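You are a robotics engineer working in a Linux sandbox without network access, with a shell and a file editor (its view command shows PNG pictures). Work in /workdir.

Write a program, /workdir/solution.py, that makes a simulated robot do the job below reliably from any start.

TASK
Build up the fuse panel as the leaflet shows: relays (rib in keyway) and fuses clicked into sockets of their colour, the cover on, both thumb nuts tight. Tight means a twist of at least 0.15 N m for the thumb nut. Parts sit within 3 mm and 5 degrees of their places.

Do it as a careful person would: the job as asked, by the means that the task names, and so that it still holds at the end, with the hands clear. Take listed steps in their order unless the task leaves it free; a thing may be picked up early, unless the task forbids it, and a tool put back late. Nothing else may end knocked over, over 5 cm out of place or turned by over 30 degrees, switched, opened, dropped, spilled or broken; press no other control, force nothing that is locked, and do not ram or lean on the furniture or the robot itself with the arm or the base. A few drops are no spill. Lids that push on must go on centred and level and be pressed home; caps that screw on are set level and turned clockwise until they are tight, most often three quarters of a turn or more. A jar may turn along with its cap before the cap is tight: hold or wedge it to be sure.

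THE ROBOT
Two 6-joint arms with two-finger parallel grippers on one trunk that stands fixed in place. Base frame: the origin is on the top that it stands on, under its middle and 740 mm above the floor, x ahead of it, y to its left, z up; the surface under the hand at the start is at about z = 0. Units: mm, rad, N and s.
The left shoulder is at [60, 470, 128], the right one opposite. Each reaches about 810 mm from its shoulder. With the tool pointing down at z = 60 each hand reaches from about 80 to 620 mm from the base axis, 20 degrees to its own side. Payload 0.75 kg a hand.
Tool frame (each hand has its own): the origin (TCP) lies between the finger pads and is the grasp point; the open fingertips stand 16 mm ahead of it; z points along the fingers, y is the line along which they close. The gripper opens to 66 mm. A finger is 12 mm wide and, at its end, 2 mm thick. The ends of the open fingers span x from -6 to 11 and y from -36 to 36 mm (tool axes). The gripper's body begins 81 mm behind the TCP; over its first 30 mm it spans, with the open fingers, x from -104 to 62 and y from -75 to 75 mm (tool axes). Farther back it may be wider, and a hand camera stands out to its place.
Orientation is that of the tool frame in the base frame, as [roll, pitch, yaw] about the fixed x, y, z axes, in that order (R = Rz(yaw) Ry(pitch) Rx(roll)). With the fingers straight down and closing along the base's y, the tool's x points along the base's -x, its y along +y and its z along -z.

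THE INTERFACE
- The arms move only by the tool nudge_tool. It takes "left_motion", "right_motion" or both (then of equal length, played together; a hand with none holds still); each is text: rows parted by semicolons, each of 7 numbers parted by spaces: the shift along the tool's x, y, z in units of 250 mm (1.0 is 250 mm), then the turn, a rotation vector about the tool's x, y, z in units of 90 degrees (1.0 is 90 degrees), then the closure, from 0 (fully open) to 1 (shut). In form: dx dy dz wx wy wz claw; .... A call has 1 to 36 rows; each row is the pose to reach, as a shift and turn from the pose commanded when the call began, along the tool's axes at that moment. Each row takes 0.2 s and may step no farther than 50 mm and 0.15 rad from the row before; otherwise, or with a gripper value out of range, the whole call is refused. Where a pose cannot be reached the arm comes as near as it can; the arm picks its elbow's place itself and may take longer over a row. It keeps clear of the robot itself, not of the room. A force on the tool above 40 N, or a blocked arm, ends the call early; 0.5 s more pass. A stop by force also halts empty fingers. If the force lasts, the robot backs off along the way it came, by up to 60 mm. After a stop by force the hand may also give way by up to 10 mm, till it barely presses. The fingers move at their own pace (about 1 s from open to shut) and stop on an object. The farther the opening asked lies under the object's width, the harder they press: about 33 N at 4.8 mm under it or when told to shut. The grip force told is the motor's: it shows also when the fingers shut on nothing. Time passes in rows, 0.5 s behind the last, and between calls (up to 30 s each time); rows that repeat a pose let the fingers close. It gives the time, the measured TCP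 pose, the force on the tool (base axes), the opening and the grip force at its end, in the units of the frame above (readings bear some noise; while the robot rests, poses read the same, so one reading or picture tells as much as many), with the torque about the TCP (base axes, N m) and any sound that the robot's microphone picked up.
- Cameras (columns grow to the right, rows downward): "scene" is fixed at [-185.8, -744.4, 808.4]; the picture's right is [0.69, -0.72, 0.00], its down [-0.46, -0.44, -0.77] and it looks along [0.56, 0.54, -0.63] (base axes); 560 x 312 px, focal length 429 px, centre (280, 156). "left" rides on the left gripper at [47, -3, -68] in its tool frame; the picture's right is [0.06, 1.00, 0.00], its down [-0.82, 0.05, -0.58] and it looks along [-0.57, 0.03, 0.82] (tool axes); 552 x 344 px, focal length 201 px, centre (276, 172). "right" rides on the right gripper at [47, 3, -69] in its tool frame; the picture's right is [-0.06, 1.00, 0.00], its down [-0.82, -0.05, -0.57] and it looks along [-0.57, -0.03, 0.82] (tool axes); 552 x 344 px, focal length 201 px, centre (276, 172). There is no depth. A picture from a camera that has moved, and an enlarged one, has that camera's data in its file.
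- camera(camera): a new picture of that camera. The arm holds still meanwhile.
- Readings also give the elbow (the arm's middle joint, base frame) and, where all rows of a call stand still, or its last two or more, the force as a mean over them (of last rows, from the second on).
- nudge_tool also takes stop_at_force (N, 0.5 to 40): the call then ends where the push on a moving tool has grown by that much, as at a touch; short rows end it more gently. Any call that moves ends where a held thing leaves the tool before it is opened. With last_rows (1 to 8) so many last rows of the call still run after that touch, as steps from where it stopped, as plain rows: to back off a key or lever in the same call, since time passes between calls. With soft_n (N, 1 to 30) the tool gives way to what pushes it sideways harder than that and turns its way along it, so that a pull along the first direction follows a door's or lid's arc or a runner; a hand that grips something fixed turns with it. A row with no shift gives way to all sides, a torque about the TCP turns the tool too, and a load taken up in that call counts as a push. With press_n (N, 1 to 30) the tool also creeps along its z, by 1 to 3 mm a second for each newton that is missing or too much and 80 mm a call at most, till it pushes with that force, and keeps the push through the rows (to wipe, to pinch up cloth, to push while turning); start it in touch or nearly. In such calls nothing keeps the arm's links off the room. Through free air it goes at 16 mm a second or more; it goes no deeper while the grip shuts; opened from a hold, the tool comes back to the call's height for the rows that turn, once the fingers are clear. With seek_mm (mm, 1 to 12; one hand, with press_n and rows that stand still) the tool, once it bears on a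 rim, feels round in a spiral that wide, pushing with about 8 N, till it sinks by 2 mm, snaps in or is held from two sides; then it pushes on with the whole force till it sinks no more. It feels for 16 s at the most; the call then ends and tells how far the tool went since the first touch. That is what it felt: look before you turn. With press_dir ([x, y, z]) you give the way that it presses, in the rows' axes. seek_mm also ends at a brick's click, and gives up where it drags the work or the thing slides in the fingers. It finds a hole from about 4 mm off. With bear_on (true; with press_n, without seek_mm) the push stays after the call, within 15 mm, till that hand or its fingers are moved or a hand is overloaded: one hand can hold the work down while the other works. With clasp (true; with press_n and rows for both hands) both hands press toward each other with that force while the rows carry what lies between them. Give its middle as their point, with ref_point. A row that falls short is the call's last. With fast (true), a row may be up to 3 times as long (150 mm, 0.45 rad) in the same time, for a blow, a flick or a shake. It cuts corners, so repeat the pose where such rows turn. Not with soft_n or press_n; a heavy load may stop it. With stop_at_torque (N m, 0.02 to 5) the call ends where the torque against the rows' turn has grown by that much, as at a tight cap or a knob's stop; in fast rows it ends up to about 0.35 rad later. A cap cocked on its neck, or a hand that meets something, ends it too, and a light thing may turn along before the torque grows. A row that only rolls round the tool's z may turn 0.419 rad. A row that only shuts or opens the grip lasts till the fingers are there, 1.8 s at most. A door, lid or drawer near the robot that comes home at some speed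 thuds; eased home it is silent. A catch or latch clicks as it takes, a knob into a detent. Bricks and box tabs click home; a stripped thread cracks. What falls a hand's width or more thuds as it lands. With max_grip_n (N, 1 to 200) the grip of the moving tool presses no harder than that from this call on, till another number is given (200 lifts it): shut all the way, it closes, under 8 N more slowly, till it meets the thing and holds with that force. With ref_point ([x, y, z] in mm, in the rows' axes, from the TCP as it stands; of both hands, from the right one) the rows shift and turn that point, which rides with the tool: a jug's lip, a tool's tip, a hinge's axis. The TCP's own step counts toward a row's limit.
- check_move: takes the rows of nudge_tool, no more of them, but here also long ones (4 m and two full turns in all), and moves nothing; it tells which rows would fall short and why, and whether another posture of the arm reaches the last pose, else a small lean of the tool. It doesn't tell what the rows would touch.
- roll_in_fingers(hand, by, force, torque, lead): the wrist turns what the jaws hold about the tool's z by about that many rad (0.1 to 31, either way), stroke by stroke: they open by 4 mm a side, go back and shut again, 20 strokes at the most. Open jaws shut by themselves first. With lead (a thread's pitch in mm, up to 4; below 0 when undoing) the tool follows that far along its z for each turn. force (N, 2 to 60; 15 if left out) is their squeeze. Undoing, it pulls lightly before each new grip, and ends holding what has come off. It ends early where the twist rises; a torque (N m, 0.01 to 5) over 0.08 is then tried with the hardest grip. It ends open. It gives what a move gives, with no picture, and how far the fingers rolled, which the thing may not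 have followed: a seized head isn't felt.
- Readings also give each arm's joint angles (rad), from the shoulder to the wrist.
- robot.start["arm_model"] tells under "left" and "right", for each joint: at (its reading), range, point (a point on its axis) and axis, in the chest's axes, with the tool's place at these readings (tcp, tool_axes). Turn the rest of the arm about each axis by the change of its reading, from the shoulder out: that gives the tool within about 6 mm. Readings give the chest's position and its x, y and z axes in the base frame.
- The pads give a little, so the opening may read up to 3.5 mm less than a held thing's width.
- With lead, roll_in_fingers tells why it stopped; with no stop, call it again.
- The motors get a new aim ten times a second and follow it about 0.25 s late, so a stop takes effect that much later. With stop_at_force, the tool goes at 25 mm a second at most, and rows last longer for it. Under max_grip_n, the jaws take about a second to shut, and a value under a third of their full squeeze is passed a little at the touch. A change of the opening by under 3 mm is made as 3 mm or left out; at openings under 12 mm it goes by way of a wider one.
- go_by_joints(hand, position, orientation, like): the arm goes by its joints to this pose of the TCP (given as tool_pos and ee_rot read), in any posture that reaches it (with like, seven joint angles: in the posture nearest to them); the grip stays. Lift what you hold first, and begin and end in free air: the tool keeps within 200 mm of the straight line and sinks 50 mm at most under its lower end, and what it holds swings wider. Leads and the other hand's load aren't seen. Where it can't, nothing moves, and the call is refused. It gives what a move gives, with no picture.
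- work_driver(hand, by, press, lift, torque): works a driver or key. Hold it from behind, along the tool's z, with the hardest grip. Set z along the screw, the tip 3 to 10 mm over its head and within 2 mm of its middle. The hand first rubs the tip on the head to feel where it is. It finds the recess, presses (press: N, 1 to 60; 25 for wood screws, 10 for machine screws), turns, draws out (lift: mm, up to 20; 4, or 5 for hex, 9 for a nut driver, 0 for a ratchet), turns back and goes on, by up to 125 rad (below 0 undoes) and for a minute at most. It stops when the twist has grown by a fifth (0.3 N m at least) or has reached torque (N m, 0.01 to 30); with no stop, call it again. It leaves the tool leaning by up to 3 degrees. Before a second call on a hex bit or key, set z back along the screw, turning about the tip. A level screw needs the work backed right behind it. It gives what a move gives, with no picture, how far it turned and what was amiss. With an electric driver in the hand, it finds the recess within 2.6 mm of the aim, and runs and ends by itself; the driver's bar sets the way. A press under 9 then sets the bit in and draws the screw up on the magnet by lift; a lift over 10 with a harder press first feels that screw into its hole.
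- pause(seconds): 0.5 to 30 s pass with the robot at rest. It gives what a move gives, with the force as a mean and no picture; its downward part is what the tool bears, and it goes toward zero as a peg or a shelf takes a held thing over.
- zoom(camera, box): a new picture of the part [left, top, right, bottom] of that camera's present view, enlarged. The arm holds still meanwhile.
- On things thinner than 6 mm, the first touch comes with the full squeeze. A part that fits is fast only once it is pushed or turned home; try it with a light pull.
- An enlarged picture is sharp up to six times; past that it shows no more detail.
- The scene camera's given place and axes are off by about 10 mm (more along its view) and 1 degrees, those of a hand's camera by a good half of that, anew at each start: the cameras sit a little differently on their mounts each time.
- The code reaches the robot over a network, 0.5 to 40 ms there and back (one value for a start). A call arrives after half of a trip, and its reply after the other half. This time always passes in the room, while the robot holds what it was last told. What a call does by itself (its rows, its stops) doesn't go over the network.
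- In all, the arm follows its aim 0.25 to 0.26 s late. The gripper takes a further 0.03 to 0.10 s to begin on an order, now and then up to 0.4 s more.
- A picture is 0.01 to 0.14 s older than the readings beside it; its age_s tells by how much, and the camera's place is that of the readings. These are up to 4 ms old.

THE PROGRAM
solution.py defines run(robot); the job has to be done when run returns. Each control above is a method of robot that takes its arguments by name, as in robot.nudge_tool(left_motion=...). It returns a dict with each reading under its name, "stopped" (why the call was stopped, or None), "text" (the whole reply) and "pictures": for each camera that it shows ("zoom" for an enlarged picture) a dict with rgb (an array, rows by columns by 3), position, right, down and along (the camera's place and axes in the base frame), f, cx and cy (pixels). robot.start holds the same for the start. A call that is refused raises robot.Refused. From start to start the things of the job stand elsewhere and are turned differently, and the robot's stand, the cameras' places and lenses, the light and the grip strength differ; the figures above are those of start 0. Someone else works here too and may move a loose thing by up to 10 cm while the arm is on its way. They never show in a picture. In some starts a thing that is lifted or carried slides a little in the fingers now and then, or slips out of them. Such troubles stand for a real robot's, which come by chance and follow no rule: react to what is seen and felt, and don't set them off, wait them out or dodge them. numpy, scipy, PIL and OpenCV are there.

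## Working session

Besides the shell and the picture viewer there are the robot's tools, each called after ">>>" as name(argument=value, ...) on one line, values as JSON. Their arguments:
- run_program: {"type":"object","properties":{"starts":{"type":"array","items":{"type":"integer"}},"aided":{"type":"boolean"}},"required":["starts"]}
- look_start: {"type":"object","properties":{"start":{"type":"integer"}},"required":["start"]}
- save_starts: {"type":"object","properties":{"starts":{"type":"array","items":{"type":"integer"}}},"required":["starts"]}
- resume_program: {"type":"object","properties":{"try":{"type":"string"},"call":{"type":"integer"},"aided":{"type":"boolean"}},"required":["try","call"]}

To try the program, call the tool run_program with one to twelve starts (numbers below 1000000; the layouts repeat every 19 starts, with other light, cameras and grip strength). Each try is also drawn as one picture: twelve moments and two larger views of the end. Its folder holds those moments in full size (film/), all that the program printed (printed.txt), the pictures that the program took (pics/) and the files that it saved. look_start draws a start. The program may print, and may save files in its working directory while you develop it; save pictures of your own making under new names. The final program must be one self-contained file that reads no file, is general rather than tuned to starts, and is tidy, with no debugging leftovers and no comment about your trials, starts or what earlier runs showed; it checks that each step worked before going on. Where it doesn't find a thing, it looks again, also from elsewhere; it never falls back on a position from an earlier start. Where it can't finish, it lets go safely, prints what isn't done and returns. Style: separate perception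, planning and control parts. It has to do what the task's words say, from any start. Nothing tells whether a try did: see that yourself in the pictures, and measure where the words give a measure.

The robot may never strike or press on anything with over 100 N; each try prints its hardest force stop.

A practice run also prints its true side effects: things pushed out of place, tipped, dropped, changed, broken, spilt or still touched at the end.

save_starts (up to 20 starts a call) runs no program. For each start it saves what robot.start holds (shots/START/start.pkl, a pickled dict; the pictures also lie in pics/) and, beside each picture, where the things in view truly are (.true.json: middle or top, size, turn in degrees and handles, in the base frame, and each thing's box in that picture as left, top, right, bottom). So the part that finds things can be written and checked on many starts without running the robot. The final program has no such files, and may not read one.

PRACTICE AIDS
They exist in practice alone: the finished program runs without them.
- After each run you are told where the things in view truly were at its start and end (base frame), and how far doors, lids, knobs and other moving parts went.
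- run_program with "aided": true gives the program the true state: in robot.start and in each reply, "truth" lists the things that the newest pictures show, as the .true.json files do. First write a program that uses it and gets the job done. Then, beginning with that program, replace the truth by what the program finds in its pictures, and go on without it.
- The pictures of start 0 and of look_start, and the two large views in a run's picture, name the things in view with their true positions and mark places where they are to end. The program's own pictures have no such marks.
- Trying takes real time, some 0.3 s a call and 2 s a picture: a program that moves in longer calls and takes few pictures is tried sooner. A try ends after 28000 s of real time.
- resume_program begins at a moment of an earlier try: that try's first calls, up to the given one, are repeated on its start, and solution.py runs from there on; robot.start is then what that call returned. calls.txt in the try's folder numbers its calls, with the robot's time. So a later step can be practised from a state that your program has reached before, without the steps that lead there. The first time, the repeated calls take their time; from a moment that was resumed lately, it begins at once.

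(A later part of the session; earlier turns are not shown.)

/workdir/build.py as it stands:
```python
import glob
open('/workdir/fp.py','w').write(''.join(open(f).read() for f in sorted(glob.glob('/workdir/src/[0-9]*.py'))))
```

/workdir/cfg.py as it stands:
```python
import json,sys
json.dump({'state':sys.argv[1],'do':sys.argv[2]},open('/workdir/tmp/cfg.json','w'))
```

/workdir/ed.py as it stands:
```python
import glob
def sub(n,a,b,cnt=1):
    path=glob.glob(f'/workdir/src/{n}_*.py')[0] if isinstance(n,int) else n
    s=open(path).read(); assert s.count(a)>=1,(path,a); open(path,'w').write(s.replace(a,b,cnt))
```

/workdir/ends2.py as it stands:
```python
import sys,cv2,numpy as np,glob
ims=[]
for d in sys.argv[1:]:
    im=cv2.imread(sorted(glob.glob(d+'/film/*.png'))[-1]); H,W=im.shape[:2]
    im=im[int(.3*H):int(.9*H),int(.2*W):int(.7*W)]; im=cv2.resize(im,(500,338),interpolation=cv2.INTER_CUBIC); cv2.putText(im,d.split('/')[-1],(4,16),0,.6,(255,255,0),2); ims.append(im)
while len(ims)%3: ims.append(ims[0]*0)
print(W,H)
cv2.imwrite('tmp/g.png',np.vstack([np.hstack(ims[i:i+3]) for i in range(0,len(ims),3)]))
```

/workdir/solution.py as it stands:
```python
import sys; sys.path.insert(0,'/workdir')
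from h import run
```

>>> resume_program(try="052_start197", call=1977)

```text
start 197: the program ran to its end; ended at 3207 s after 322 calls; force stops 0; side effects: none; picture: runs/055_start197/film.png
truly, at the start (base frame, mm): panel cover middle [331.0, -376.0, 29.0], turned -168.0 degrees; blue relay middle [518.0, 247.0, 14.0], turned 101.0 degrees; white relay middle [494.0, 399.0, 14.0], turned -54.0 degrees; purple relay middle [476.0, 15.0, 14.0], turned -37.0 degrees; white relay middle [369.0, 396.0, 14.0], turned 45.0 degrees; blue relay middle [62.0, 293.0, 14.0], turned -21.0 degrees; green blade fuse middle [290.0, 105.0, 10.0], turned 78.0 degrees; yellow blade fuse middle [110.0, 7.0, 5.0], turned -99.0 degrees; red blade fuse middle [123.0, -77.0, 5.0], turned -153.0 degrees; yellow blade fuse middle [429.0, 114.0, 5.0], turned 49.0 degrees; orange blade fuse middle [283.0, 416.0, 5.0], turned 145.0 degrees; blue blade fuse middle [436.0, -56.0, 5.0], turned 58.0 degrees; orange blade fuse middle [149.0, 87.0, 5.0], turned 45.0 degrees; blue blade fuse middle [40.0, 146.0, 5.0], turned 141.0 degrees; yellow blade fuse middle [258.0, 119.0, 5.0], turned -112.0 degrees; green blade fuse middle [207.0, 438.0, 5.0], turned -56.0 degrees
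truly, at the end (base frame, mm): panel cover middle [274.0, -51.0, 59.0], turned -90.0 degrees; blue relay middle [315.0, -139.0, 41.0], turned -90.0 degrees; white relay middle [314.0, -95.0, 42.0], turned -90.0 degrees; purple relay middle [314.0, -50.0, 41.0], turned -90.0 degrees; white relay middle [314.0, -6.0, 41.0], turned -90.0 degrees; blue relay middle [314.0, 39.0, 41.0], turned -90.0 degrees; green blade fuse middle [226.0, -143.0, 39.0], turned 90.0 degrees; yellow blade fuse middle [264.0, -69.0, 39.0], turned 90.0 degrees; red blade fuse middle [226.0, -106.0, 39.0], turned 90.0 degrees; yellow blade fuse middle [264.0, 6.0, 39.0], turned 90.0 degrees; orange blade fuse middle [264.0, -106.0, 39.0], turned -90.0 degrees; blue blade fuse middle [264.0, -142.0, 39.0], turned 90.0 degrees; yellow blade fuse middle [226.0, -32.0, 39.0], turned 90.0 degrees; green blade fuse middle [226.0, -68.0, 39.0], turned 90.0 degrees; thumb nut middle [275.0, -174.0, 77.0], turned 52.0 degrees; relay carrier middle [330.0, 325.0, 10.0], turned -90.0 degrees
The fuse panel is built up.
calls 2299 sim 3207 wall 1820 in calls 354 pics 27
```

```bash
cd /workdir && grep -E "EXAMINE|TROUBLE| take|FITTED" runs/055_start197/log.txt | cut -c1-170; cp fp.py old/fp_ctx13b.py;  python3 cfg.py '' "import stress; LIMIT[0]=4200; stress.drops({'relay':.3,'fuse':.12,'thumb nut':.7,'cover':0},int(os.getcwd().split('start')[-1])); job.build(); job.finish()"; rm -rf runs/05[02]_start*/pics runs/048*/pics; df -h . | tail -1
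```

```text
2012   EXAMINE 0.3s 5v dark thumb nut known [ 192. -445.   12.] [-0.  1.  0.] 0.53 -> []
2033   EXAMINE 2.9s 5v dark thumb nut  [336. -32. 127.] [0. 0. 1.] 0.00 -> ['odd 0.69 [345. -36.  79.] [0.   0.01 1.  ]', 'other 0.68 [419.  28.  10.] [-0.  0.  1.]']
2033  take dark thumb nut [345. -36.  79.] right cost 0.3 open 38 tilt 1 -> [130.  20.  10.]
2057  take dark thumb nut [130.  20.  10.] left cost 0.3 open 38 tilt 0 -> left thumb nut
2163   FITTED left thumb nut True
2167  take dark thumb nut [419.  29.  10.] left cost -1.6 open 38 tilt 0 -> [130. -40.  10.]
2188  take dark thumb nut [130. -40.  10.] right cost 0.3 open 38 tilt 0 -> right thumb nut
2297   FITTED right thumb nut True
/dev/vda        252G   34G   48G  42% /
```

>>> run_program(starts=[198,199,220,222])

```text
start 198: the program ran to its end; ended at 3464 s after 2368 calls; force stops 1, the hardest at 40 N; side effects: none; picture: runs/056_start198/film.png
truly, at the start (base frame, mm): panel cover middle [386.0, -476.0, 29.0], turned 42.0 degrees; blue relay middle [514.0, 384.0, 14.0], turned 47.0 degrees; white relay middle [425.0, 107.0, 14.0], turned -133.0 degrees; purple relay middle [220.0, 406.0, 14.0], turned -149.0 degrees; white relay middle [311.0, 385.0, 14.0], turned -26.0 degrees; blue relay middle [69.0, 68.0, 14.0], turned 89.0 degrees; green blade fuse middle [395.0, 180.0, 5.0], turned -180.0 degrees; yellow blade fuse middle [285.0, 446.0, 5.0], turned -156.0 degrees; yellow blade fuse middle [441.0, 233.0, 5.0], turned 144.0 degrees; orange blade fuse middle [523.0, 204.0, 5.0], turned 126.0 degrees; blue blade fuse middle [522.0, 282.0, 5.0], turned 47.0 degrees; orange blade fuse middle [445.0, 16.0, 5.0], turned -156.0 degrees; blue blade fuse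 middle [414.0, 267.0, 5.0], turned 163.0 degrees; yellow blade fuse middle [440.0, -177.0, 5.0], turned 82.0 degrees; green blade fuse middle [299.0, 124.0, 6.0], turned -69.0 degrees; red blade fuse middle [90.0, 146.0, 5.0], turned 15.0 degrees
truly, at the end (base frame, mm): panel cover middle [275.0, -51.0, 59.0], turned 90.0 degrees; blue relay middle [314.0, 39.0, 41.0], turned -90.0 degrees; white relay middle [314.0, -6.0, 41.0], turned -90.0 degrees; purple relay middle [314.0, -50.0, 41.0], turned -90.0 degrees; white relay middle [315.0, -94.0, 41.0], turned -90.0 degrees; green blade fuse middle [226.0, -68.0, 39.0], turned 90.0 degrees; yellow blade fuse middle [264.0, 6.0, 38.0], turned 90.0 degrees; yellow blade fuse middle [226.0, -31.0, 39.0], turned 90.0 degrees; orange blade fuse middle [226.0, 42.0, 38.0], turned 90.0 degrees; blue blade fuse middle [264.0, -143.0, 39.0], turned 90.0 degrees; blue blade fuse middle [226.0, 6.0, 38.0], turned 90.0 degrees; yellow blade fuse middle [264.0, -68.0, 38.0], turned 90.0 degrees; green blade fuse middle [226.0, -142.0, 39.0], turned -90.0 degrees; green blade fuse middle [264.0, 43.0, 39.0], turned 90.0 degrees; thumb nut middle [275.0, 74.0, 77.0], turned 63.0 degrees; relay carrier middle [330.0, 325.0, 10.0], turned -90.0 degrees
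DROP white relay [398. 119. 115.]
Trouble: the white relay slipped from the fingers.
DROP white relay [396. 205. 110.]
Trouble: the white relay slipped from the fingers.
DROP white relay [433. 115.  95.]
Trouble: the white relay slipped from the fingers.
Trouble: the white relay does not lie as expected.
DROP blue relay [ 292. -147.  127.]
Trouble: the blue relay slipped from the fingers.
Trouble: the blue relay does not lie as expected.
DROP blue relay [429.  26. 156.]
Trouble: the blue relay slipped from the fingers.
DROP yellow fuse [ 121. -106.  110.]
Trouble: the yellow fuse slipped from the fingers.
DROP red fuse [ 91. 115. 114.]
Trouble: the red fuse slipped from the fingers.
DROP green fuse [ 137. -122.  110.]
Trouble: the green fuse slipped from the fingers.
DROP dark thumb nut [252.  76. 189.]
Trouble: the dark thumb nut slipped from the fingers.
DROP dark thumb nut [147.  28. 119.]
Trouble: the dark thumb nut slipped from the fingers.
The fuse panel is built up.
calls 2368 sim 3464 wall 2667 in calls 2222 pics 350

start 199: the program ran to its end; ended at 4797 s after 2798 calls; force stops 1, the hardest at 40 N; side effects: none; picture: runs/056_start199/film.png
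truly, at the start (base frame, mm): panel cover middle [292.0, -469.0, 29.0], turned 63.0 degrees; blue relay middle [449.0, 223.0, 14.0], turned -26.0 degrees; white relay middle [524.0, 373.0, 14.0], turned -33.0 degrees; purple relay middle [426.0, 309.0, 27.0], turned -90.0 degrees; white relay middle [156.0, 237.0, 14.0], turned 143.0 degrees; blue relay middle [168.0, 148.0, 14.0], turned 125.0 degrees; green blade fuse middle [417.0, 140.0, 5.0], turned -96.0 degrees; yellow blade fuse middle [299.0, 395.0, 5.0], turned 38.0 degrees; red blade fuse middle [544.0, 195.0, 5.0], turned -144.0 degrees; yellow blade fuse middle [427.0, 53.0, 5.0], turned -25.0 degrees; orange blade fuse middle [120.0, 303.0, 5.0], turned 120.0 degrees; blue blade fuse middle [299.0, 108.0, 8.0], turned -168.0 degrees; orange blade fuse middle [418.0, -8.0, 5.0], turned 159.0 degrees; blue blade fuse middle [355.0, 120.0, 5.0], turned -177.0 degrees; yellow blade fuse middle [396.0, -74.0, 6.0], turned -62.0 degrees; green blade fuse middle [390.0, 414.0, 5.0], turned 140.0 degrees
truly, at the end (base frame, mm): panel cover middle [292.0, -469.0, 29.0], turned 63.0 degrees; blue relay middle [314.0, 39.0, 42.0], turned -90.0 degrees; white relay middle [315.0, -5.0, 42.0], turned -90.0 degrees; purple relay middle [315.0, -50.0, 41.0], turned -90.0 degrees; white relay middle [315.0, -94.0, 41.0], turned -90.0 degrees; blue relay middle [314.0, -139.0, 41.0], turned -90.0 degrees; green blade fuse middle [417.0, 140.0, 5.0], turned -96.0 degrees; yellow blade fuse middle [264.0, 7.0, 39.0], turned 90.0 degrees; red blade fuse middle [631.0, 152.0, 5.0], turned 76.0 degrees; yellow blade fuse middle [280.0, -17.0, 39.0], turned 105.0 degrees; orange blade fuse middle [120.0, 303.0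, 5.0], turned 120.0 degrees; blue blade fuse middle [299.0, 108.0, 8.0], turned -168.0 degrees; orange blade fuse middle [264.0, -106.0, 38.0], turned 90.0 degrees; blue blade fuse middle [355.0, 120.0, 5.0], turned -177.0 degrees; yellow blade fuse middle [396.0, -74.0, 6.0], turned -62.0 degrees; green blade fuse middle [264.0, 43.0, 39.0], turned 90.0 degrees
DROP blue relay [  80. -214.   96.]
Trouble: the blue relay slipped from the fingers.
DROP blue relay [ 67. 168.  93.]
Trouble: the blue relay slipped from the fingers.
DROP blue relay [111.  -1. 161.]
Trouble: the blue relay slipped from the fingers.
DROP white relay [411. 158. 104.]
Trouble: the white relay slipped from the fingers.
DROP blue relay [166. 113. 118.]
Trouble: the blue relay slipped from the fingers.
DROP yellow fuse [230. -66. 101.]
Trouble: the yellow fuse slipped from the fingers.
EXIT WALL LIMIT
calls 2798 sim 4797 wall 4200 in calls 2756 pics 552

start 220: the program ran to its end; ended at 3557 s after 2516 calls; force stops 0; side effects: none; picture: runs/056_start220/film.png
truly, at the start (base frame, mm): panel cover middle [359.0, -451.0, 29.0], turned -12.0 degrees; blue relay middle [404.0, 386.0, 14.0], turned -79.0 degrees; white relay middle [181.0, 417.0, 14.0], turned 45.0 degrees; purple relay middle [608.0, 263.0, 14.0], turned -45.0 degrees; white relay middle [69.0, 254.0, 14.0], turned -71.0 degrees; blue relay middle [397.0, 107.0, 14.0], turned -24.0 degrees; green blade fuse middle [98.0, 31.0, 5.0], turned 171.0 degrees; yellow blade fuse middle [257.0, 107.0, 10.0], turned -4.0 degrees; red blade fuse middle [397.0, 40.0, 5.0], turned -32.0 degrees; yellow blade fuse middle [377.0, 457.0, 5.0], turned 171.0 degrees; orange blade fuse middle [81.0, 152.0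, 5.0], turned -128.0 degrees; blue blade fuse middle [332.0, 103.0, 5.0], turned -179.0 degrees; orange blade fuse middle [458.0, 127.0, 5.0], turned -133.0 degrees; blue blade fuse middle [160.0, 17.0, 5.0], turned -85.0 degrees; yellow blade fuse middle [463.0, 265.0, 5.0], turned -170.0 degrees; green blade fuse middle [182.0, 143.0, 5.0], turned -16.0 degrees
truly, at the end (base frame, mm): panel cover middle [275.0, -50.0, 59.0], turned 90.0 degrees; blue relay middle [314.0, 39.0, 41.0], turned -90.0 degrees; white relay middle [314.0, -6.0, 42.0], turned -90.0 degrees; purple relay middle [314.0, -50.0, 42.0], turned -90.0 degrees; white relay middle [315.0, -94.0, 41.0], turned -90.0 degrees; blue relay middle [314.0, -139.0, 42.0], turned -90.0 degrees; yellow blade fuse middle [226.0, -31.0, 39.0], turned 90.0 degrees; red blade fuse middle [264.0, -32.0, 39.0], turned -90.0 degrees; yellow blade fuse middle [264.0, 6.0, 39.0], turned 90.0 degrees; blue blade fuse middle [226.0, 5.0, 38.0], turned -90.0 degrees; orange blade fuse middle [226.0, 43.0, 39.0], turned 90.0 degrees; yellow blade fuse middle [264.0, -69.0, 39.0], turned 90.0 degrees; green blade fuse middle [226.0, -143.0, 39.0], turned 90.0 degrees; red blade fuse middle [226.0, -106.0, 39.0], turned 90.0 degrees; green blade fuse middle [264.0, 43.0, 39.0], turned 90.0 degrees; thumb nut middle [275.0, -174.0, 77.0], turned -164.0 degrees
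DROP blue relay [167. -27. 124.]
Trouble: the blue relay slipped from the fingers.
DROP white relay [452. -12. 128.]
Trouble: the white relay slipped from the fingers.
Trouble: the white relay does not lie as expected.
Trouble: the white relay does not lie as expected.
DROP white relay [412.   1. 114.]
Trouble: the white relay slipped from the fingers.
DROP white relay [310.  -9. 145.]
Trouble: the white relay slipped from the fingers.
DROP white relay [348.   1. 131.]
Trouble: the white relay slipped from the fingers.
Trouble: the fingers missed the red fuse.
DROP red fuse [147. -23.  85.]
Trouble: the red fuse slipped from the fingers.
DROP red fuse [192.   6. 121.]
Trouble: the red fuse slipped from the fingers.
DROP green fuse [111.  43. 109.]
Trouble: the green fuse slipped from the fingers.
DROP green fuse [ 231. -162.  115.]
Trouble: the green fuse slipped from the fingers.
Trouble: the dark thumb nut does not lie as expected.
DROP dark thumb nut [ 411. -144.  140.]
Trouble: the dark thumb nut slipped from the fingers.
The fuse panel is built up.
calls 2516 sim 3557 wall 2754 in calls 2287 pics 333

start 222: the program ran to its end; ended at 5751 s after 4127 calls; force stops 0; side effects: none; picture: runs/056_start222/film.png
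truly, at the start (base frame, mm): panel cover middle [448.0, -462.0, 29.0], turned -134.0 degrees; blue relay middle [216.0, 420.0, 14.0], turned -36.0 degrees; white relay middle [411.0, 22.0, 14.0], turned -145.0 degrees; purple relay middle [366.0, 399.0, 14.0], turned -78.0 degrees; white relay middle [455.0, 408.0, 14.0], turned 146.0 degrees; blue relay middle [48.0, 166.0, 14.0], turned 170.0 degrees; green blade fuse middle [14.0, 262.0, 5.0], turned 60.0 degrees; yellow blade fuse middle [133.0, 147.0, 5.0], turned -157.0 degrees; red blade fuse middle [288.0, 128.0, 5.0], turned -1.0 degrees; yellow blade fuse middle [355.0, 286.0, 5.0], turned -87.0 degrees; orange blade fuse middle [522.0, 361.0, 5.0], turned 11.0 degrees; blue blade fuse middle [339.0, 107.0, 5.0], turned 101.0 degrees; orange blade fuse middle [292.0, 369.0, 5.0], turned 171.0 degrees; blue blade fuse middle [127.0, -45.0, 5.0], turned 124.0 degrees; yellow blade fuse middle [481.0, 229.0, 5.0], turned 32.0 degrees; green blade fuse middle [407.0, 268.0, 5.0], turned 136.0 degrees
truly, at the end (base frame, mm): panel cover middle [275.0, -51.0, 59.0], turned -90.0 degrees; blue relay middle [314.0, 39.0, 41.0], turned -90.0 degrees; white relay middle [314.0, -6.0, 41.0], turned -90.0 degrees; purple relay middle [314.0, -50.0, 41.0], turned -90.0 degrees; white relay middle [314.0, -95.0, 41.0], turned -90.0 degrees; blue relay middle [314.0, -139.0, 41.0], turned -90.0 degrees; green blade fuse middle [226.0, -69.0, 39.0], turned 90.0 degrees; yellow blade fuse middle [264.0, 6.0, 38.0], turned 90.0 degrees; red blade fuse middle [264.0, -32.0, 39.0], turned 90.0 degrees; yellow blade fuse middle [226.0, -32.0, 38.0], turned 90.0 degrees; orange blade fuse middle [226.0, 43.0, 39.0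], turned 90.0 degrees; blue blade fuse middle [226.0, 6.0, 38.0], turned -90.0 degrees; orange blade fuse middle [264.0, -106.0, 39.0], turned 90.0 degrees; blue blade fuse middle [264.0, -142.0, 39.0], turned 90.0 degrees; yellow blade fuse middle [264.0, -69.0, 38.0], turned 90.0 degrees; green blade fuse middle [226.0, -143.0, 39.0], turned 90.0 degrees
DROP blue relay [ 132. -118.   83.]
Trouble: the blue relay slipped from the fingers.
DROP white relay [ 209. -101.  106.]
Trouble: the white relay slipped from the fingers.
DROP white relay [ 79.  67. 119.]
Trouble: the white relay slipped from the fingers.
DROP blue relay [342. 213. 110.]
Trouble: the blue relay slipped from the fingers.
DROP red fuse [138.  71. 123.]
Trouble: the red fuse slipped from the fingers.
DROP red fuse [183. -24. 143.]
Trouble: the red fuse slipped from the fingers.
DROP red fuse [132. -39.  79.]
Trouble: the red fuse slipped from the fingers.
DROP green fuse [174.  86.  99.]
Trouble: the green fuse slipped from the fingers.
DROP blue fuse [174.  49. 137.]
Trouble: the blue fuse slipped from the fingers.
DROP dark thumb nut [ 123. -110.  119.]
Trouble: the dark thumb nut slipped from the fingers.
Trouble: the fingers missed the dark thumb nut.
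Trouble: the fingers missed the dark thumb nut.
Trouble: the fingers missed the dark thumb nut.
Trouble: the fingers missed the dark thumb nut.
Trouble: the fingers missed the dark thumb nut.
Trouble: the fingers missed the dark thumb nut.
Trouble: the fingers missed the dark thumb nut.
Trouble: the fingers missed the dark thumb nut.
Trouble: the dark thumb nut cannot be reached.
Trouble: the fingers missed the dark thumb nut.
EXIT WALL LIMIT
calls 4127 sim 5751 wall 4200 in calls 3467 pics 772
```

```bash
cd /workdir; n=$(grep -n "DROP yellow" runs/056_start199/log.txt | tail -1 | cut -d: -f1); tail -n +$((n-3)) runs/056_start199/log.txt | grep -v "settle\|== \|update" | cut -c1-200 | head -50; grep -B8 -A3 "STOP.*force" runs/056_start19[89]/log.txt | grep -v "torque" | cut -c18-200 | head -50
```

```text
1138    shut 27.8
1139   width 27.8
1143   DROP yellow fuse [230. -66. 101.] 0.0
1144   TROUBLE the yellow fuse slipped from the fingers [243. -66.  88.]
1185   EXAMINE 2.6s 5v yellow fuse known [285. -77.  43.] [-1. -0.  0.] 0.51 -> ['odd 0.71 [284. -78.  39.] [-1.   -0.02 -0.04]', 'other 0.57 [388. -75.   5.] [-1. -0.  0.]']
1185  slide yellow fuse [284. -78.  39.] right [ 5. 19.  0.] tilt 0.0
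1190    shut 0.0
1196    press 6 z 60.4 moved [ 0.1  0.1 -0.5] F [0.1 0.5 1.7] w 0.0
1198    press 0 z 58.2 moved [0.  0.1 0.5] F [-1.8 -1.8 -0.6] w 0.0
1239   EXAMINE 2.3s 5v yellow fuse known [286. -61.  43.] [-1.  0. -0.] 0.79 -> ['odd 0.75 [286. -62.  39.] [-1.    0.03 -0.03]', 'other 0.57 [389. -76.   4.] [-1.  0. -0.]']
1239  slide yellow fuse [286. -62.  39.] right [ 5. 19.  0.] tilt 0.0
1244    shut 0.0
1247    press 6 z 60.0 moved [-0.6 -1.2 -1.5] F [1.1 1.1 4.8] w 0.0
1249    press 0 z 58.7 moved [-0.4  0.7 -0.3] F [-1.2 -3.3 -1.1] w 0.0
1291   EXAMINE 2.3s 5v yellow fuse known [286. -45.  43.] [-1.  0.  0.] 0.84 -> ['odd 0.76 [285. -46.  39.] [-1.   -0.    0.01]', 'other 0.53 [389. -76.   4.] [-1. -0. -0.]']
1291  slide yellow fuse [285. -46.  39.] left [10. 17.  0.] tilt 0.0
1297    shut 0.0
1308    press 6 z 59.7 moved [-0.2  0.4 -0.9] F [-3.1  6.4  1.8] w 0.0
1310    press 0 z 58.8 moved [0.5 1.  0.3] F [-1.5  2.8 -0.4] w 0.0
1353   EXAMINE 2.5s 5v yellow fuse known [286. -33.  43.] [-1. -0. -0.] 0.77 -> ['odd 0.75 [286. -33.  39.] [-1.    0.02 -0.04]', 'other 0.49 [389. -76.   4.] [-1. -0.  0.]']
1353  slide yellow fuse [286. -33.  39.] right [ 5. 19.  0.] tilt 0.0
1359    shut 0.0
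1367    press 6 z 60.2 moved [-0.2 -0.  -0.5] F [0.2 0.5 1.4] w 0.0
1369    press 0 z 58.2 moved [0.7 0.1 0.3] F [-0.6 -1.   0.5] w 0.0
1410   EXAMINE 3.4s 5v yellow fuse known [287. -20.  43.] [-1.  0. -0.] 0.59 -> ['odd 0.74 [285. -20.  39.] [-1.   -0.   -0.03]']
1410  slide yellow fuse [285. -20.  39.] right [ 5. 19.  0.] tilt 0.0
1414    shut 0.0
1421    press 6 z 58.6 moved [-0.4  0.2  0. ] F [ 0.2 -0.1  1.4] w 0.0
1423    press 0 z 59.3 moved [-0.1 -0.1 -0.3] F [-1.6 -0.1  0.6] w 0.0
1464   EXAMINE 2.6s 5v yellow fuse known [285. -19.  43.] [-1. -0.  0.] 0.51 -> ['odd 0.70 [285. -19.  39.] [ 1.   -0.03  0.04]']
1464  slide yellow fuse [285. -19.  39.] right [ 5. 19.  0.] tilt 0.0
1468    shut 0.0
1476    press 6 z 59.3 moved [-0.4 -1.  -0.8] F [-0.5 -0.7  4.3] w 0.0
1478    press 0 z 58.7 moved [-0.  -0.1  0. ] F [-0.9 -1.5  2.8] w 0.0
1519   EXAMINE 2.7s 5v yellow fuse known [285. -19.  43.] [-1. -0. -0.] 0.68 -> ['odd 0.73 [285. -19.  39.] [ 1.    0.   -0.02]']
1519  slide yellow fuse [285. -19.  39.] right [ 5. 19.  0.] tilt 0.0
1523    shut 0.0
1529    press 6 z 59.8 moved [-0.  -0.1 -0.2] F [ 0.5 -0.2  0.6] w 0.0
1531    press 0 z 58.8 moved [ 0.1 -0.2  0.1] F [-0.2 -0.2  2.7] w 0.0
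1572   EXAMINE 2.7s 5v yellow fuse known [285. -18.  43.] [-1.  0. -0.] 0.69 -> ['odd 0.74 [285. -19.  39.] [ 1.    0.01 -0.05]']
1572  slide yellow fuse [285. -19.  39.] right [ 5. 19.  0.] tilt 0.0
1576    shut 0.0
1581    press 6 z 61.0 moved [-0.8 -1.6 -2.4] F [-0.1  0.7  4.1] w 0.0
1583    press 0 z 58.7 moved [-0.1 -0.1 -0. ] F [ 0.3 -0.2  1.3] w 0.0
1624   EXAMINE 2.9s 5v yellow fuse known [285. -18.  43.] [-1. -0. -0.] 0.69 -> ['odd 0.73 [285. -19.  39.] [ 1.   -0.03 -0.01]']
1624  slide yellow fuse [285. -19.  39.] right [ 5. 19.  0.] tilt 0.0
1628    shut 0.0
1632    press 6 z 59.0 moved [-0.1 -0.2 -0.4] F [1.2 0.9 1.9] w 0.0
1634    press 0 z 58.1 moved [-0.3 -0.4  0.3] F [-2.  -3.4 -1.4] w 0.0
1675   EXAMINE 2.6s 5v yellow fuse known [284. -15.  43.] [-1. -0.  0.] 0.68 -> ['odd 0.83 [284. -16.  39.] [-1.    0.   -0.04]']
/log.txt-1123 == advance sim 1618 wall 1207
/log.txt-1124    shut 0.0
/log.txt-1128    settle x1 [ 0.2  0.6 -0.4] F [ 0.6 -1.1  1.6]
/log.txt-1130    press 12 z 76.8 moved [ 0.7 -1.1 -0.3] F [ 1.3 -2.5 13.2] w 0.0
/log.txt-1131    press 21 z 76.4 moved [-0.2 -0.  -1.2] F [ 0.5 -1.5 17.8] w 0.0
/log.txt-1132    press 28 z 75.3 moved [ 0.1 -0.6 -0.7] F [ 2.  -5.4 27.2] w 0.0
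/log.txt-1133    press 33 z 74.6 moved [ 0.2 -0.9 -0.3] F [ 0.3 -3.4 29.7] w 0.0
/log.txt-1134    heard snap nudge_tool
/log.txt:1134    STOP nudge_tool stopped in row 2 (left hand): the force on the tool passed its limit at 40 N (the readings are from after the stop); the commanded pose is now the mea
/log.txt-1134    press 37 z 74.3 moved [-1.2 -1.  -3. ] F [ 0.3 -0.8  1.1] w 0.0
/log.txt-1135    press 0 z 71.3 moved [ 0. -0. -0.] F [0.4 0.9 0.4] w 0.0
/log.txt-1135   click True left lean 0.0 off [-1.2 -1.  -6.2]

/log.txt-2697   update 3.2s ['ref 0.86 [150  36   4]', 'blf 0.83 [353 128   5]', 'orf 0.82 [125 308   4]', 'grf 0.76 [408 142   4]', 'dat 0.75 [ 417 -190   10]', 'dat 0.69 [ 437 -126 
/log.txt-2702   update 2.5s ['blf 0.82 [294 117   4]', 'orf 0.81 [125 307   4]', 'dat 0.76 [ 417 -189   10]', 'dat 0.74 [ 437 -125   10]', 'yef 0.81 [284 -14  43]', 'yef 0.49 [389 -76
/log.txt-2723   EXAMINE 2.7s 5v yellow fuse known [284. -14.  43.] [-1.  0.  0.] 0.81 -> ['odd 0.79 [283. -15.  39.] [-1.    0.04 -0.05]']
/log.txt-2723 == advance sim 4640 wall 4047
/log.txt-2723  slide yellow fuse [283. -15.  39.] right [10. 17.  0.] tilt 12.0
/log.txt-2727    shut 0.0
/log.txt-2729    settle x1 [-0.1  0.5 -0.1] F [-0.8 -1.   1. ]
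/log.txt-2731    press 6 z 61.5 moved [ 0.  -0.4 -2. ] F [-1.7 -3.5  2. ] w 0.0
/log.txt:2732    STOP nudge_tool stopped in row 3 (right hand): the force on the tool passed its limit at 40 N (the readings are from after the stop); the commanded pose is now the me
/log.txt-2733    press 0 z 59.7 moved [-0.1 -0.2  0.2] F [2.5 3.4 3.2] w 0.1
/log.txt-2734 == advance sim 4679 wall 4093
/log.txt-2739   update 3.3s ['yef 0.79 [284 -15  43]'] missing ['blue fuse']
```

```bash
cd /workdir && n=$(grep -n "DROP dark" runs/056_start222/log.txt | tail -1 | cut -d: -f1); tail -n +$((n-3)) runs/056_start222/log.txt | grep -v "settle\|== " | cut -c1-200 | head -60
```

```text
2073    shut 22.7
2074   width 22.7
2078   DROP dark thumb nut [ 123. -110.  119.] 0.0
2079   TROUBLE the dark thumb nut slipped from the fingers [ 123. -110.  108.]
2085   update 0.2s [] missing ['dark thumb nut']
2090   update 2.4s ['dat 0.83 [ 394 -164   10]', 'whr 0.63 [ 359 -187   14]'] missing ['dark thumb nut']
2095   update 4.6s ['whr 0.65 [225 106  14]'] missing ['dark thumb nut']
2100   update 0.5s ['whr 0.65 [225 106  14]'] missing ['dark thumb nut']
2120   EXAMINE 2.8s 5v dark thumb nut  [ 123. -110.  108.] [0. 0. 1.] 0.00 -> []
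2140   EXAMINE 0.3s 5v dark thumb nut  [ 55. -65.   0.] [0. 0. 1.] 0.00 -> []
2160   EXAMINE 2.9s 5v dark thumb nut  [   0. -165.    0.] [0. 0. 1.] 0.00 -> []
2180   EXAMINE 3.5s 5v dark thumb nut  [ 276. -117.   19.] [0. 0. 1.] 0.00 -> []
2200   EXAMINE 0.3s 5v dark thumb nut  [55. 65.  0.] [0. 0. 1.] 0.00 -> []
2220   EXAMINE 3.2s 5v dark thumb nut  [276.  18.  19.] [0. 0. 1.] 0.00 -> []
2224   update 1.2s ['dat 0.88 [ 394 -165   10]'] missing ['dark thumb nut']
2224  take dark thumb nut [ 394. -165.   10.] right cost 0.3 open 38 tilt 0 -> right thumb nut
2228   hover 0.79 dz 0.0 [ 0.8 -0.3  0. ] [0.1 0.  1.7]
2234    shut 22.8
2235   width 22.8
2243   hand 0.68 [-1.   0.  -0.4] [-0.  -1.6  0. ]
2244   labels 27 0.37 [-0.1  0.4 -0. ] [ 0. -0.  0.]
2252    STOP nudge_tool stopped in row 3 (right hand): it sank and bears again, or is held from two sides; the commanded pose is now the measured one
2253    seek moved [-1.8 -0.2 -3.6]
2255    roll 1.0 [ 274.2 -172.3   95.8] q5 -1.418 lag 0.011 [-0.12, 0.16, 0.03] F [0.8 2.  6.4] 22.9
2257    roll 4.1 [ 274.9 -173.9   94.9] q5 2.681 lag 0.012 [-0.05, 0.15, 0.07] F [ 0.  -1.3  9.4] 22.9
2258    press 14 z 94.9 moved [-0.1 -0.2  0. ] F [ -1.1  -3.3 -17.1] w 22.9
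2259    press 0 z 94.9 moved [0.3 0.2 0.2] F [-0.1 -1.7 -3.3] w 22.9
2259   start_thread True [ 0.5 -0.1 -4.4] [ 2.6 -0.6 67.1] z0 99.5
2262    roll -5.2 [ 275.5 -174.2   95.5] q5 -2.536 lag -0.01 [0.1, -0.05, -0.01] F [-0.9 -0.1 -1.1] 37.9
2265    shut 23.2
2267    roll 5.1 [ 275.5 -172.3   91.9] q5 2.531 lag 0.013 [-0.02, 0.02, 0.0] F [ 1.6  1.6 -0.3] 23.2
2270    roll -5.1 [ 276.  -172.7   92.3] q5 -2.546 lag -0.001 [-0.08, 0.01, 0.01] F [ 0.  -0.3  0.1] 38.2
2271    shut 22.6
2273    roll 5.1 [ 275.4 -172.3   91.6] q5 2.543 lag 0.01 [0.09, -0.1, 0.0] F [ 0.2 -0.3 -0.4] 22.6
2276    roll -5.1 [ 275.1 -172.1   92.1] q5 -2.543 lag -0.002 [-0.08, 0.02, 0.01] F [-1.1 -0.7 -0.3] 37.6
2278    shut 23.0
2280    roll 5.1 [ 275.3 -172.7   91.5] q5 2.541 lag 0.008 [-0.04, 0.07, 0.01] F [ 0.8  1.4 -0.8] 23.0
2283    roll -5.1 [ 275.9 -172.8   91.9] q5 -2.538 lag -0.007 [0.01, -0.02, -0.03] F [-0.1 -0.5 -1.3] 38.0
2284    shut 23.3
2286    roll 5.1 [ 275.3 -172.6   91. ] q5 2.547 lag 0.008 [-0.02, 0.08, 0.02] F [0.8 0.7 0.8] 23.3
2289    roll -5.1 [ 275.6 -172.8   91.4] q5 -2.544 lag -0.001 [0.05, -0.11, 0.05] F [-0.7 -2.1 -1.7] 38.3
2292    shut 22.8
2294    roll 5.1 [ 275.5 -171.7   92. ] q5 2.538 lag 0.012 [-0.07, -0.01, 0.0] F [0.1 0.4 0.3] 22.6
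2297    roll -5.1 [ 276.2 -172.3   92.3] q5 -2.548 lag 0.005 [-0.01, -0.01, 0.04] F [-0.5 -1.1 -0.7] 37.6
2298    shut 22.7
2300    roll 5.1 [ 275.6 -172.2   91.6] q5 2.551 lag 0.005 [0.01, 0.13, 0.0] F [1.3 1.2 0.6] 22.7
2303    roll -5.1 [ 276.1 -171.7   92.1] q5 -2.544 lag -0.006 [0.01, 0.02, -0.03] F [-0.3 -0.1  0.1] 37.7
2305    shut 23.2
2307    STOP nudge_tool stopped in row 10 (right hand): the torque grew by the amount asked; the commanded pose is now the measured one
2307    roll 5.1 [ 275.  -173.5   91.5] q5 -0.035 lag 0.0 [-0.1, 0.01, -0.16] F [0.  1.2 0.3] 22.8
2309    shut 22.2
2316   withstands True 9 turned 0.073 lag 0.032 [-0.04, 0.12, 0.3] 22.2
2318   FITTED right thumb nut True
2383   update 16.8s [] missing ['dark thumb nut']
2403   EXAMINE 2.6s 5v dark thumb nut  [ 276. -117.   19.] [0. 0. 1.] 0.00 -> []
2423   EXAMINE 2.6s 5v dark thumb nut  [276.  18.  19.] [0. 0. 1.] 0.00 -> []
2445   EXAMINE 2.4s 5v dark thumb nut  [253. 207.  10.] [0. 0. 1.] 0.00 -> []
2465   EXAMINE 3.7s 5v dark thumb nut  [337. 207.  11.] [0. 0. 1.] 0.00 -> []
2485   EXAMINE 2.7s 5v dark thumb nut  [264. 326.  11.] [0. 0. 1.] 0.00 -> []
2505   EXAMINE 2.6s 5v dark thumb nut  [394. 326.  11.] [0. 0. 1.] 0.00 -> ['odd 0.44 [342. 267.   8.] [0.   0.88 0.48]']
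```

```bash
cd /workdir && PYTHONPATH=. python3 - <<'E'
from ed import sub
sub(4,"PANEL_HEIGHT else 0.42)","PANEL_HEIGHT else 0.46)")
E
python3 build.py && cp fp.py solution.py && cp fp.py old/fp_ctx13c.py && python3 -c "import solution; print('ok')" && wc -l solution.py && grep -n "open(\|pickle\|imwrite" solution.py
```

```text
ok
2754 solution.py
2184:    def into_the_open(self, away_from=None):
2206:            return self.into_the_open() or self.ready_to_tip()
2207:        return easier(self.into_the_open(), self.ready_to_tip)
2548:                if move := self.planner(other).into_the_open(away_from=thing.place):
```

>>> run_program(starts=[304,305,306,307])

```text
start 304: the program ran to its end; ended at 2301 s after 1677 calls; force stops 0; side effects: none; picture: runs/057_start304/film.png
truly, at the start (base frame, mm): panel cover middle [346.0, -480.0, 29.0], turned 135.0 degrees; blue relay middle [440.0, 61.0, 14.0], turned -156.0 degrees; white relay middle [333.0, 409.0, 14.0], turned -95.0 degrees; purple relay middle [431.0, 435.0, 14.0], turned 84.0 degrees; white relay middle [546.0, 190.0, 14.0], turned -4.0 degrees; blue relay middle [569.0, 352.0, 14.0], turned 121.0 degrees; green blade fuse middle [462.0, -21.0, 5.0], turned -45.0 degrees; yellow blade fuse middle [421.0, 130.0, 5.0], turned 63.0 degrees; red blade fuse middle [489.0, 251.0, 5.0], turned -48.0 degrees; yellow blade fuse middle [168.0, -71.0, 5.0], turned -118.0 degrees; orange blade fuse middle [402.0, -1.0, 5.0], turned -36.0 degrees; blue blade fuse middle [124.0, 177.0, 5.0], turned 108.0 degrees; orange blade fuse middle [407.0, -103.0, 5.0], turned -48.0 degrees; blue blade fuse middle [268.0, 113.0, 9.0], turned -178.0 degrees; yellow blade fuse middle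 [162.0, 84.0, 5.0], turned 104.0 degrees; green blade fuse middle [162.0, 301.0, 5.0], turned 10.0 degrees
truly, at the end (base frame, mm): panel cover middle [275.0, -51.0, 59.0], turned -90.0 degrees; blue relay middle [314.0, -139.0, 42.0], turned -90.0 degrees; white relay middle [315.0, -94.0, 41.0], turned -90.0 degrees; purple relay middle [314.0, -50.0, 42.0], turned -90.0 degrees; white relay middle [314.0, -5.0, 41.0], turned -90.0 degrees; blue relay middle [314.0, 39.0, 41.0], turned -90.0 degrees; green blade fuse middle [264.0, 43.0, 38.0], turned 90.0 degrees; yellow blade fuse middle [264.0, 6.0, 39.0], turned 90.0 degrees; red blade fuse middle [264.0, -32.0, 39.0], turned 90.0 degrees; orange blade fuse middle [264.0, -106.0, 39.0], turned 90.0 degrees; orange blade fuse middle [226.0, 43.0, 38.0], turned 90.0 degrees; blue blade fuse middle [226.0, 6.0, 39.0], turned 90.0 degrees; green blade fuse middle [226.0, -69.0, 39.0], turned 90.0 degrees; thumb nut middle [275.0, 74.0, 77.0], turned -2.0 degrees; relay carrier middle [330.0, 325.0, 10.0], turned -90.0 degrees
Trouble: the fingers missed the blue relay.
The fuse panel is built up.

start 305: the program ran to its end; ended at 2245 s after 1707 calls; force stops 0; side effects: none; picture: runs/057_start305/film.png
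truly, at the start (base frame, mm): panel cover middle [386.0, -464.0, 29.0], turned 64.0 degrees; blue relay middle [546.0, 243.0, 14.0], turned 168.0 degrees; white relay middle [167.0, 38.0, 14.0], turned -95.0 degrees; purple relay middle [157.0, 273.0, 14.0], turned 84.0 degrees; white relay middle [428.0, 44.0, 14.0], turned -164.0 degrees; blue relay middle [212.0, 362.0, 14.0], turned 36.0 degrees; green blade fuse middle [271.0, 401.0, 5.0], turned -25.0 degrees; yellow blade fuse middle [97.0, -115.0, 5.0], turned -100.0 degrees; red blade fuse middle [398.0, 124.0, 5.0], turned -2.0 degrees; yellow blade fuse middle [138.0, -60.0, 5.0], turned -41.0 degrees; orange blade fuse middle [456.0, 135.0, 5.0], turned 31.0 degrees; blue blade fuse middle [405.0, 203.0, 5.0], turned 84.0 degrees; orange blade fuse middle [354.0, 388.0, 5.0], turned 117.0 degrees; yellow blade fuse middle [285.0, 231.0, 5.0], turned -89.0 degrees; green blade fuse middle [443.0, -69.0, 5.0], turned 22.0 degrees; red blade fuse middle [108.0, 2.0, 5.0], turned 71.0 degrees
truly, at the end (base frame, mm): panel cover middle [275.0, -101.0, 59.0], turned 90.0 degrees; blue relay middle [314.0, -189.0, 42.0], turned -90.0 degrees; white relay middle [314.0, -144.0, 42.0], turned -90.0 degrees; purple relay middle [314.0, -100.0, 41.0], turned -90.0 degrees; white relay middle [314.0, -56.0, 42.0], turned -90.0 degrees; blue relay middle [314.0, -12.0, 42.0], turned -90.0 degrees; green blade fuse middle [264.0, -7.0, 38.0], turned 90.0 degrees; red blade fuse middle [226.0, -156.0, 39.0], turned 90.0 degrees; orange blade fuse middle [226.0, -8.0, 39.0], turned 90.0 degrees; blue blade fuse middle [226.0, -44.0, 38.0], turned 90.0 degrees; orange blade fuse middle [264.0, -155.0, 39.0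], turned 90.0 degrees; blue blade fuse middle [264.0, -193.0, 39.0], turned 90.0 degrees; yellow blade fuse middle [226.0, -82.0, 39.0], turned 90.0 degrees; thumb nut middle [275.0, -224.0, 77.0], turned 157.0 degrees; thumb nut middle [275.0, 24.0, 77.0], turned 75.0 degrees; relay carrier middle [330.0, 275.0, 10.0], turned -90.0 degrees
Trouble: the white relay does not go into its place.
The fuse panel is built up.

start 306: the program ran to its end; ended at 2226 s after 1613 calls; force stops 0; side effects: none; picture: runs/057_start306/film.png
truly, at the start (base frame, mm): panel cover middle [337.0, -384.0, 29.0], turned 127.0 degrees; blue relay middle [418.0, 277.0, 14.0], turned 56.0 degrees; white relay middle [371.0, 511.0, 14.0], turned 162.0 degrees; purple relay middle [270.0, 561.0, 14.0], turned 97.0 degrees; white relay middle [537.0, 466.0, 14.0], turned -99.0 degrees; blue relay middle [442.0, 173.0, 14.0], turned -104.0 degrees; green blade fuse middle [432.0, 124.0, 5.0], turned 120.0 degrees; yellow blade fuse middle [459.0, 537.0, 5.0], turned 160.0 degrees; red blade fuse middle [241.0, 245.0, 5.0], turned 75.0 degrees; yellow blade fuse middle [420.0, 59.0, 5.0], turned 17.0 degrees; orange blade fuse middle [50.0, 141.0, 5.0], turned 82.0 degrees; blue blade fuse middle [384.0, 109.0, 5.0], turned -126.0 degrees; orange blade fuse middle [384.0, -92.0, 5.0], turned -92.0 degrees; blue blade fuse middle [496.0, 406.0, 5.0], turned -171.0 degrees; yellow blade fuse middle [442.0, 346.0, 5.0], turned -8.0 degrees; green blade fuse middle [428.0, 228.0, 5.0], turned -96.0 degrees
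truly, at the end (base frame, mm): panel cover middle [274.0, 50.0, 59.0], turned 90.0 degrees; blue relay middle [314.0, -39.0, 42.0], turned -90.0 degrees; white relay middle [314.0, 6.0, 41.0], turned -90.0 degrees; purple relay middle [314.0, 50.0, 41.0], turned -90.0 degrees; white relay middle [314.0, 95.0, 41.0], turned -90.0 degrees; blue relay middle [314.0, 139.0, 41.0], turned -90.0 degrees; green blade fuse middle [226.0, -43.0, 39.0], turned 90.0 degrees; yellow blade fuse middle [264.0, 32.0, 39.0], turned 90.0 degrees; red blade fuse middle [264.0, 69.0, 39.0], turned 90.0 degrees; yellow blade fuse middle [226.0, 69.0, 39.0], turned 90.0 degrees; blue blade fuse middle [226.0, 106.0, 39.0], turned 90.0 degrees; orange blade fuse middle [226.0, 143.0, 39.0], turned 90.0 degrees; blue blade fuse middle [264.0, -43.0, 39.0], turned 90.0 degrees; yellow blade fuse middle [264.0, 106.0, 39.0], turned 90.0 degrees; green blade fuse middle [226.0, 31.0, 39.0], turned -90.0 degrees; red blade fuse middle [226.0, -5.0, 39.0], turned 90.0 degrees
The fuse panel is built up.

start 307: the program ran to its end; ended at 2200 s after 1649 calls; force stops 0; side effects: none; picture: runs/057_start307/film.png
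truly, at the start (base frame, mm): panel cover middle [273.0, -434.0, 29.0], turned 90.0 degrees; blue relay middle [89.0, 333.0, 14.0], turned -43.0 degrees; white relay middle [386.0, 368.0, 14.0], turned 172.0 degrees; purple relay middle [558.0, 230.0, 14.0], turned 166.0 degrees; white relay middle [354.0, 109.0, 14.0], turned 82.0 degrees; blue relay middle [363.0, 415.0, 14.0], turned 137.0 degrees; green blade fuse middle [535.0, 349.0, 5.0], turned -115.0 degrees; yellow blade fuse middle [113.0, 135.0, 5.0], turned 100.0 degrees; red blade fuse middle [413.0, 126.0, 5.0], turned -127.0 degrees; yellow blade fuse middle [454.0, 259.0, 5.0], turned -44.0 degrees; orange blade fuse middle [101.0, -78.0, 5.0], turned 97.0 degrees; blue blade fuse middle [409.0, 39.0, 5.0], turned 54.0 degrees; orange blade fuse middle [220.0, 429.0, 5.0], turned 165.0 degrees; blue blade fuse middle [134.0, 2.0, 5.0], turned -58.0 degrees; yellow blade fuse middle [420.0, 201.0, 5.0], turned -2.0 degrees; green blade fuse middle [524.0, 294.0, 5.0], turned -173.0 degrees
truly, at the end (base frame, mm): panel cover middle [275.0, -51.0, 59.0], turned 90.0 degrees; blue relay middle [314.0, -139.0, 41.0], turned -90.0 degrees; white relay middle [314.0, -6.0, 41.0], turned -90.0 degrees; purple relay middle [314.0, -50.0, 41.0], turned -90.0 degrees; white relay middle [314.0, -95.0, 41.0], turned -90.0 degrees; blue relay middle [314.0, 39.0, 41.0], turned -90.0 degrees; green blade fuse middle [226.0, -69.0, 39.0], turned 90.0 degrees; yellow blade fuse middle [264.0, -69.0, 38.0], turned 90.0 degrees; red blade fuse middle [226.0, -106.0, 39.0], turned 90.0 degrees; yellow blade fuse middle [264.0, 6.0, 39.0], turned 90.0 degrees; orange blade fuse middle [226.0, 43.0, 39.0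], turned 90.0 degrees; blue blade fuse middle [226.0, 6.0, 39.0], turned 90.0 degrees; orange blade fuse middle [264.0, -105.0, 39.0], turned 90.0 degrees; blue blade fuse middle [264.0, -143.0, 39.0], turned 90.0 degrees; yellow blade fuse middle [226.0, -31.0, 39.0], turned 90.0 degrees; green blade fuse middle [264.0, 43.0, 39.0], turned 90.0 degrees
Trouble: the purple relay does not lie as expected.
The fuse panel is built up.
```

```bash
cd /workdir && cmp solution.py fp.py && cmp solution.py old/fp_ctx13c.py && wc -l solution.py && python3 ends2.py runs/057_start* && ls runs | tail -8
```

```text
2754 solution.py
640 400
056_start198
056_start199
056_start220
056_start222
057_start304
057_start305
057_start306
057_start307
```

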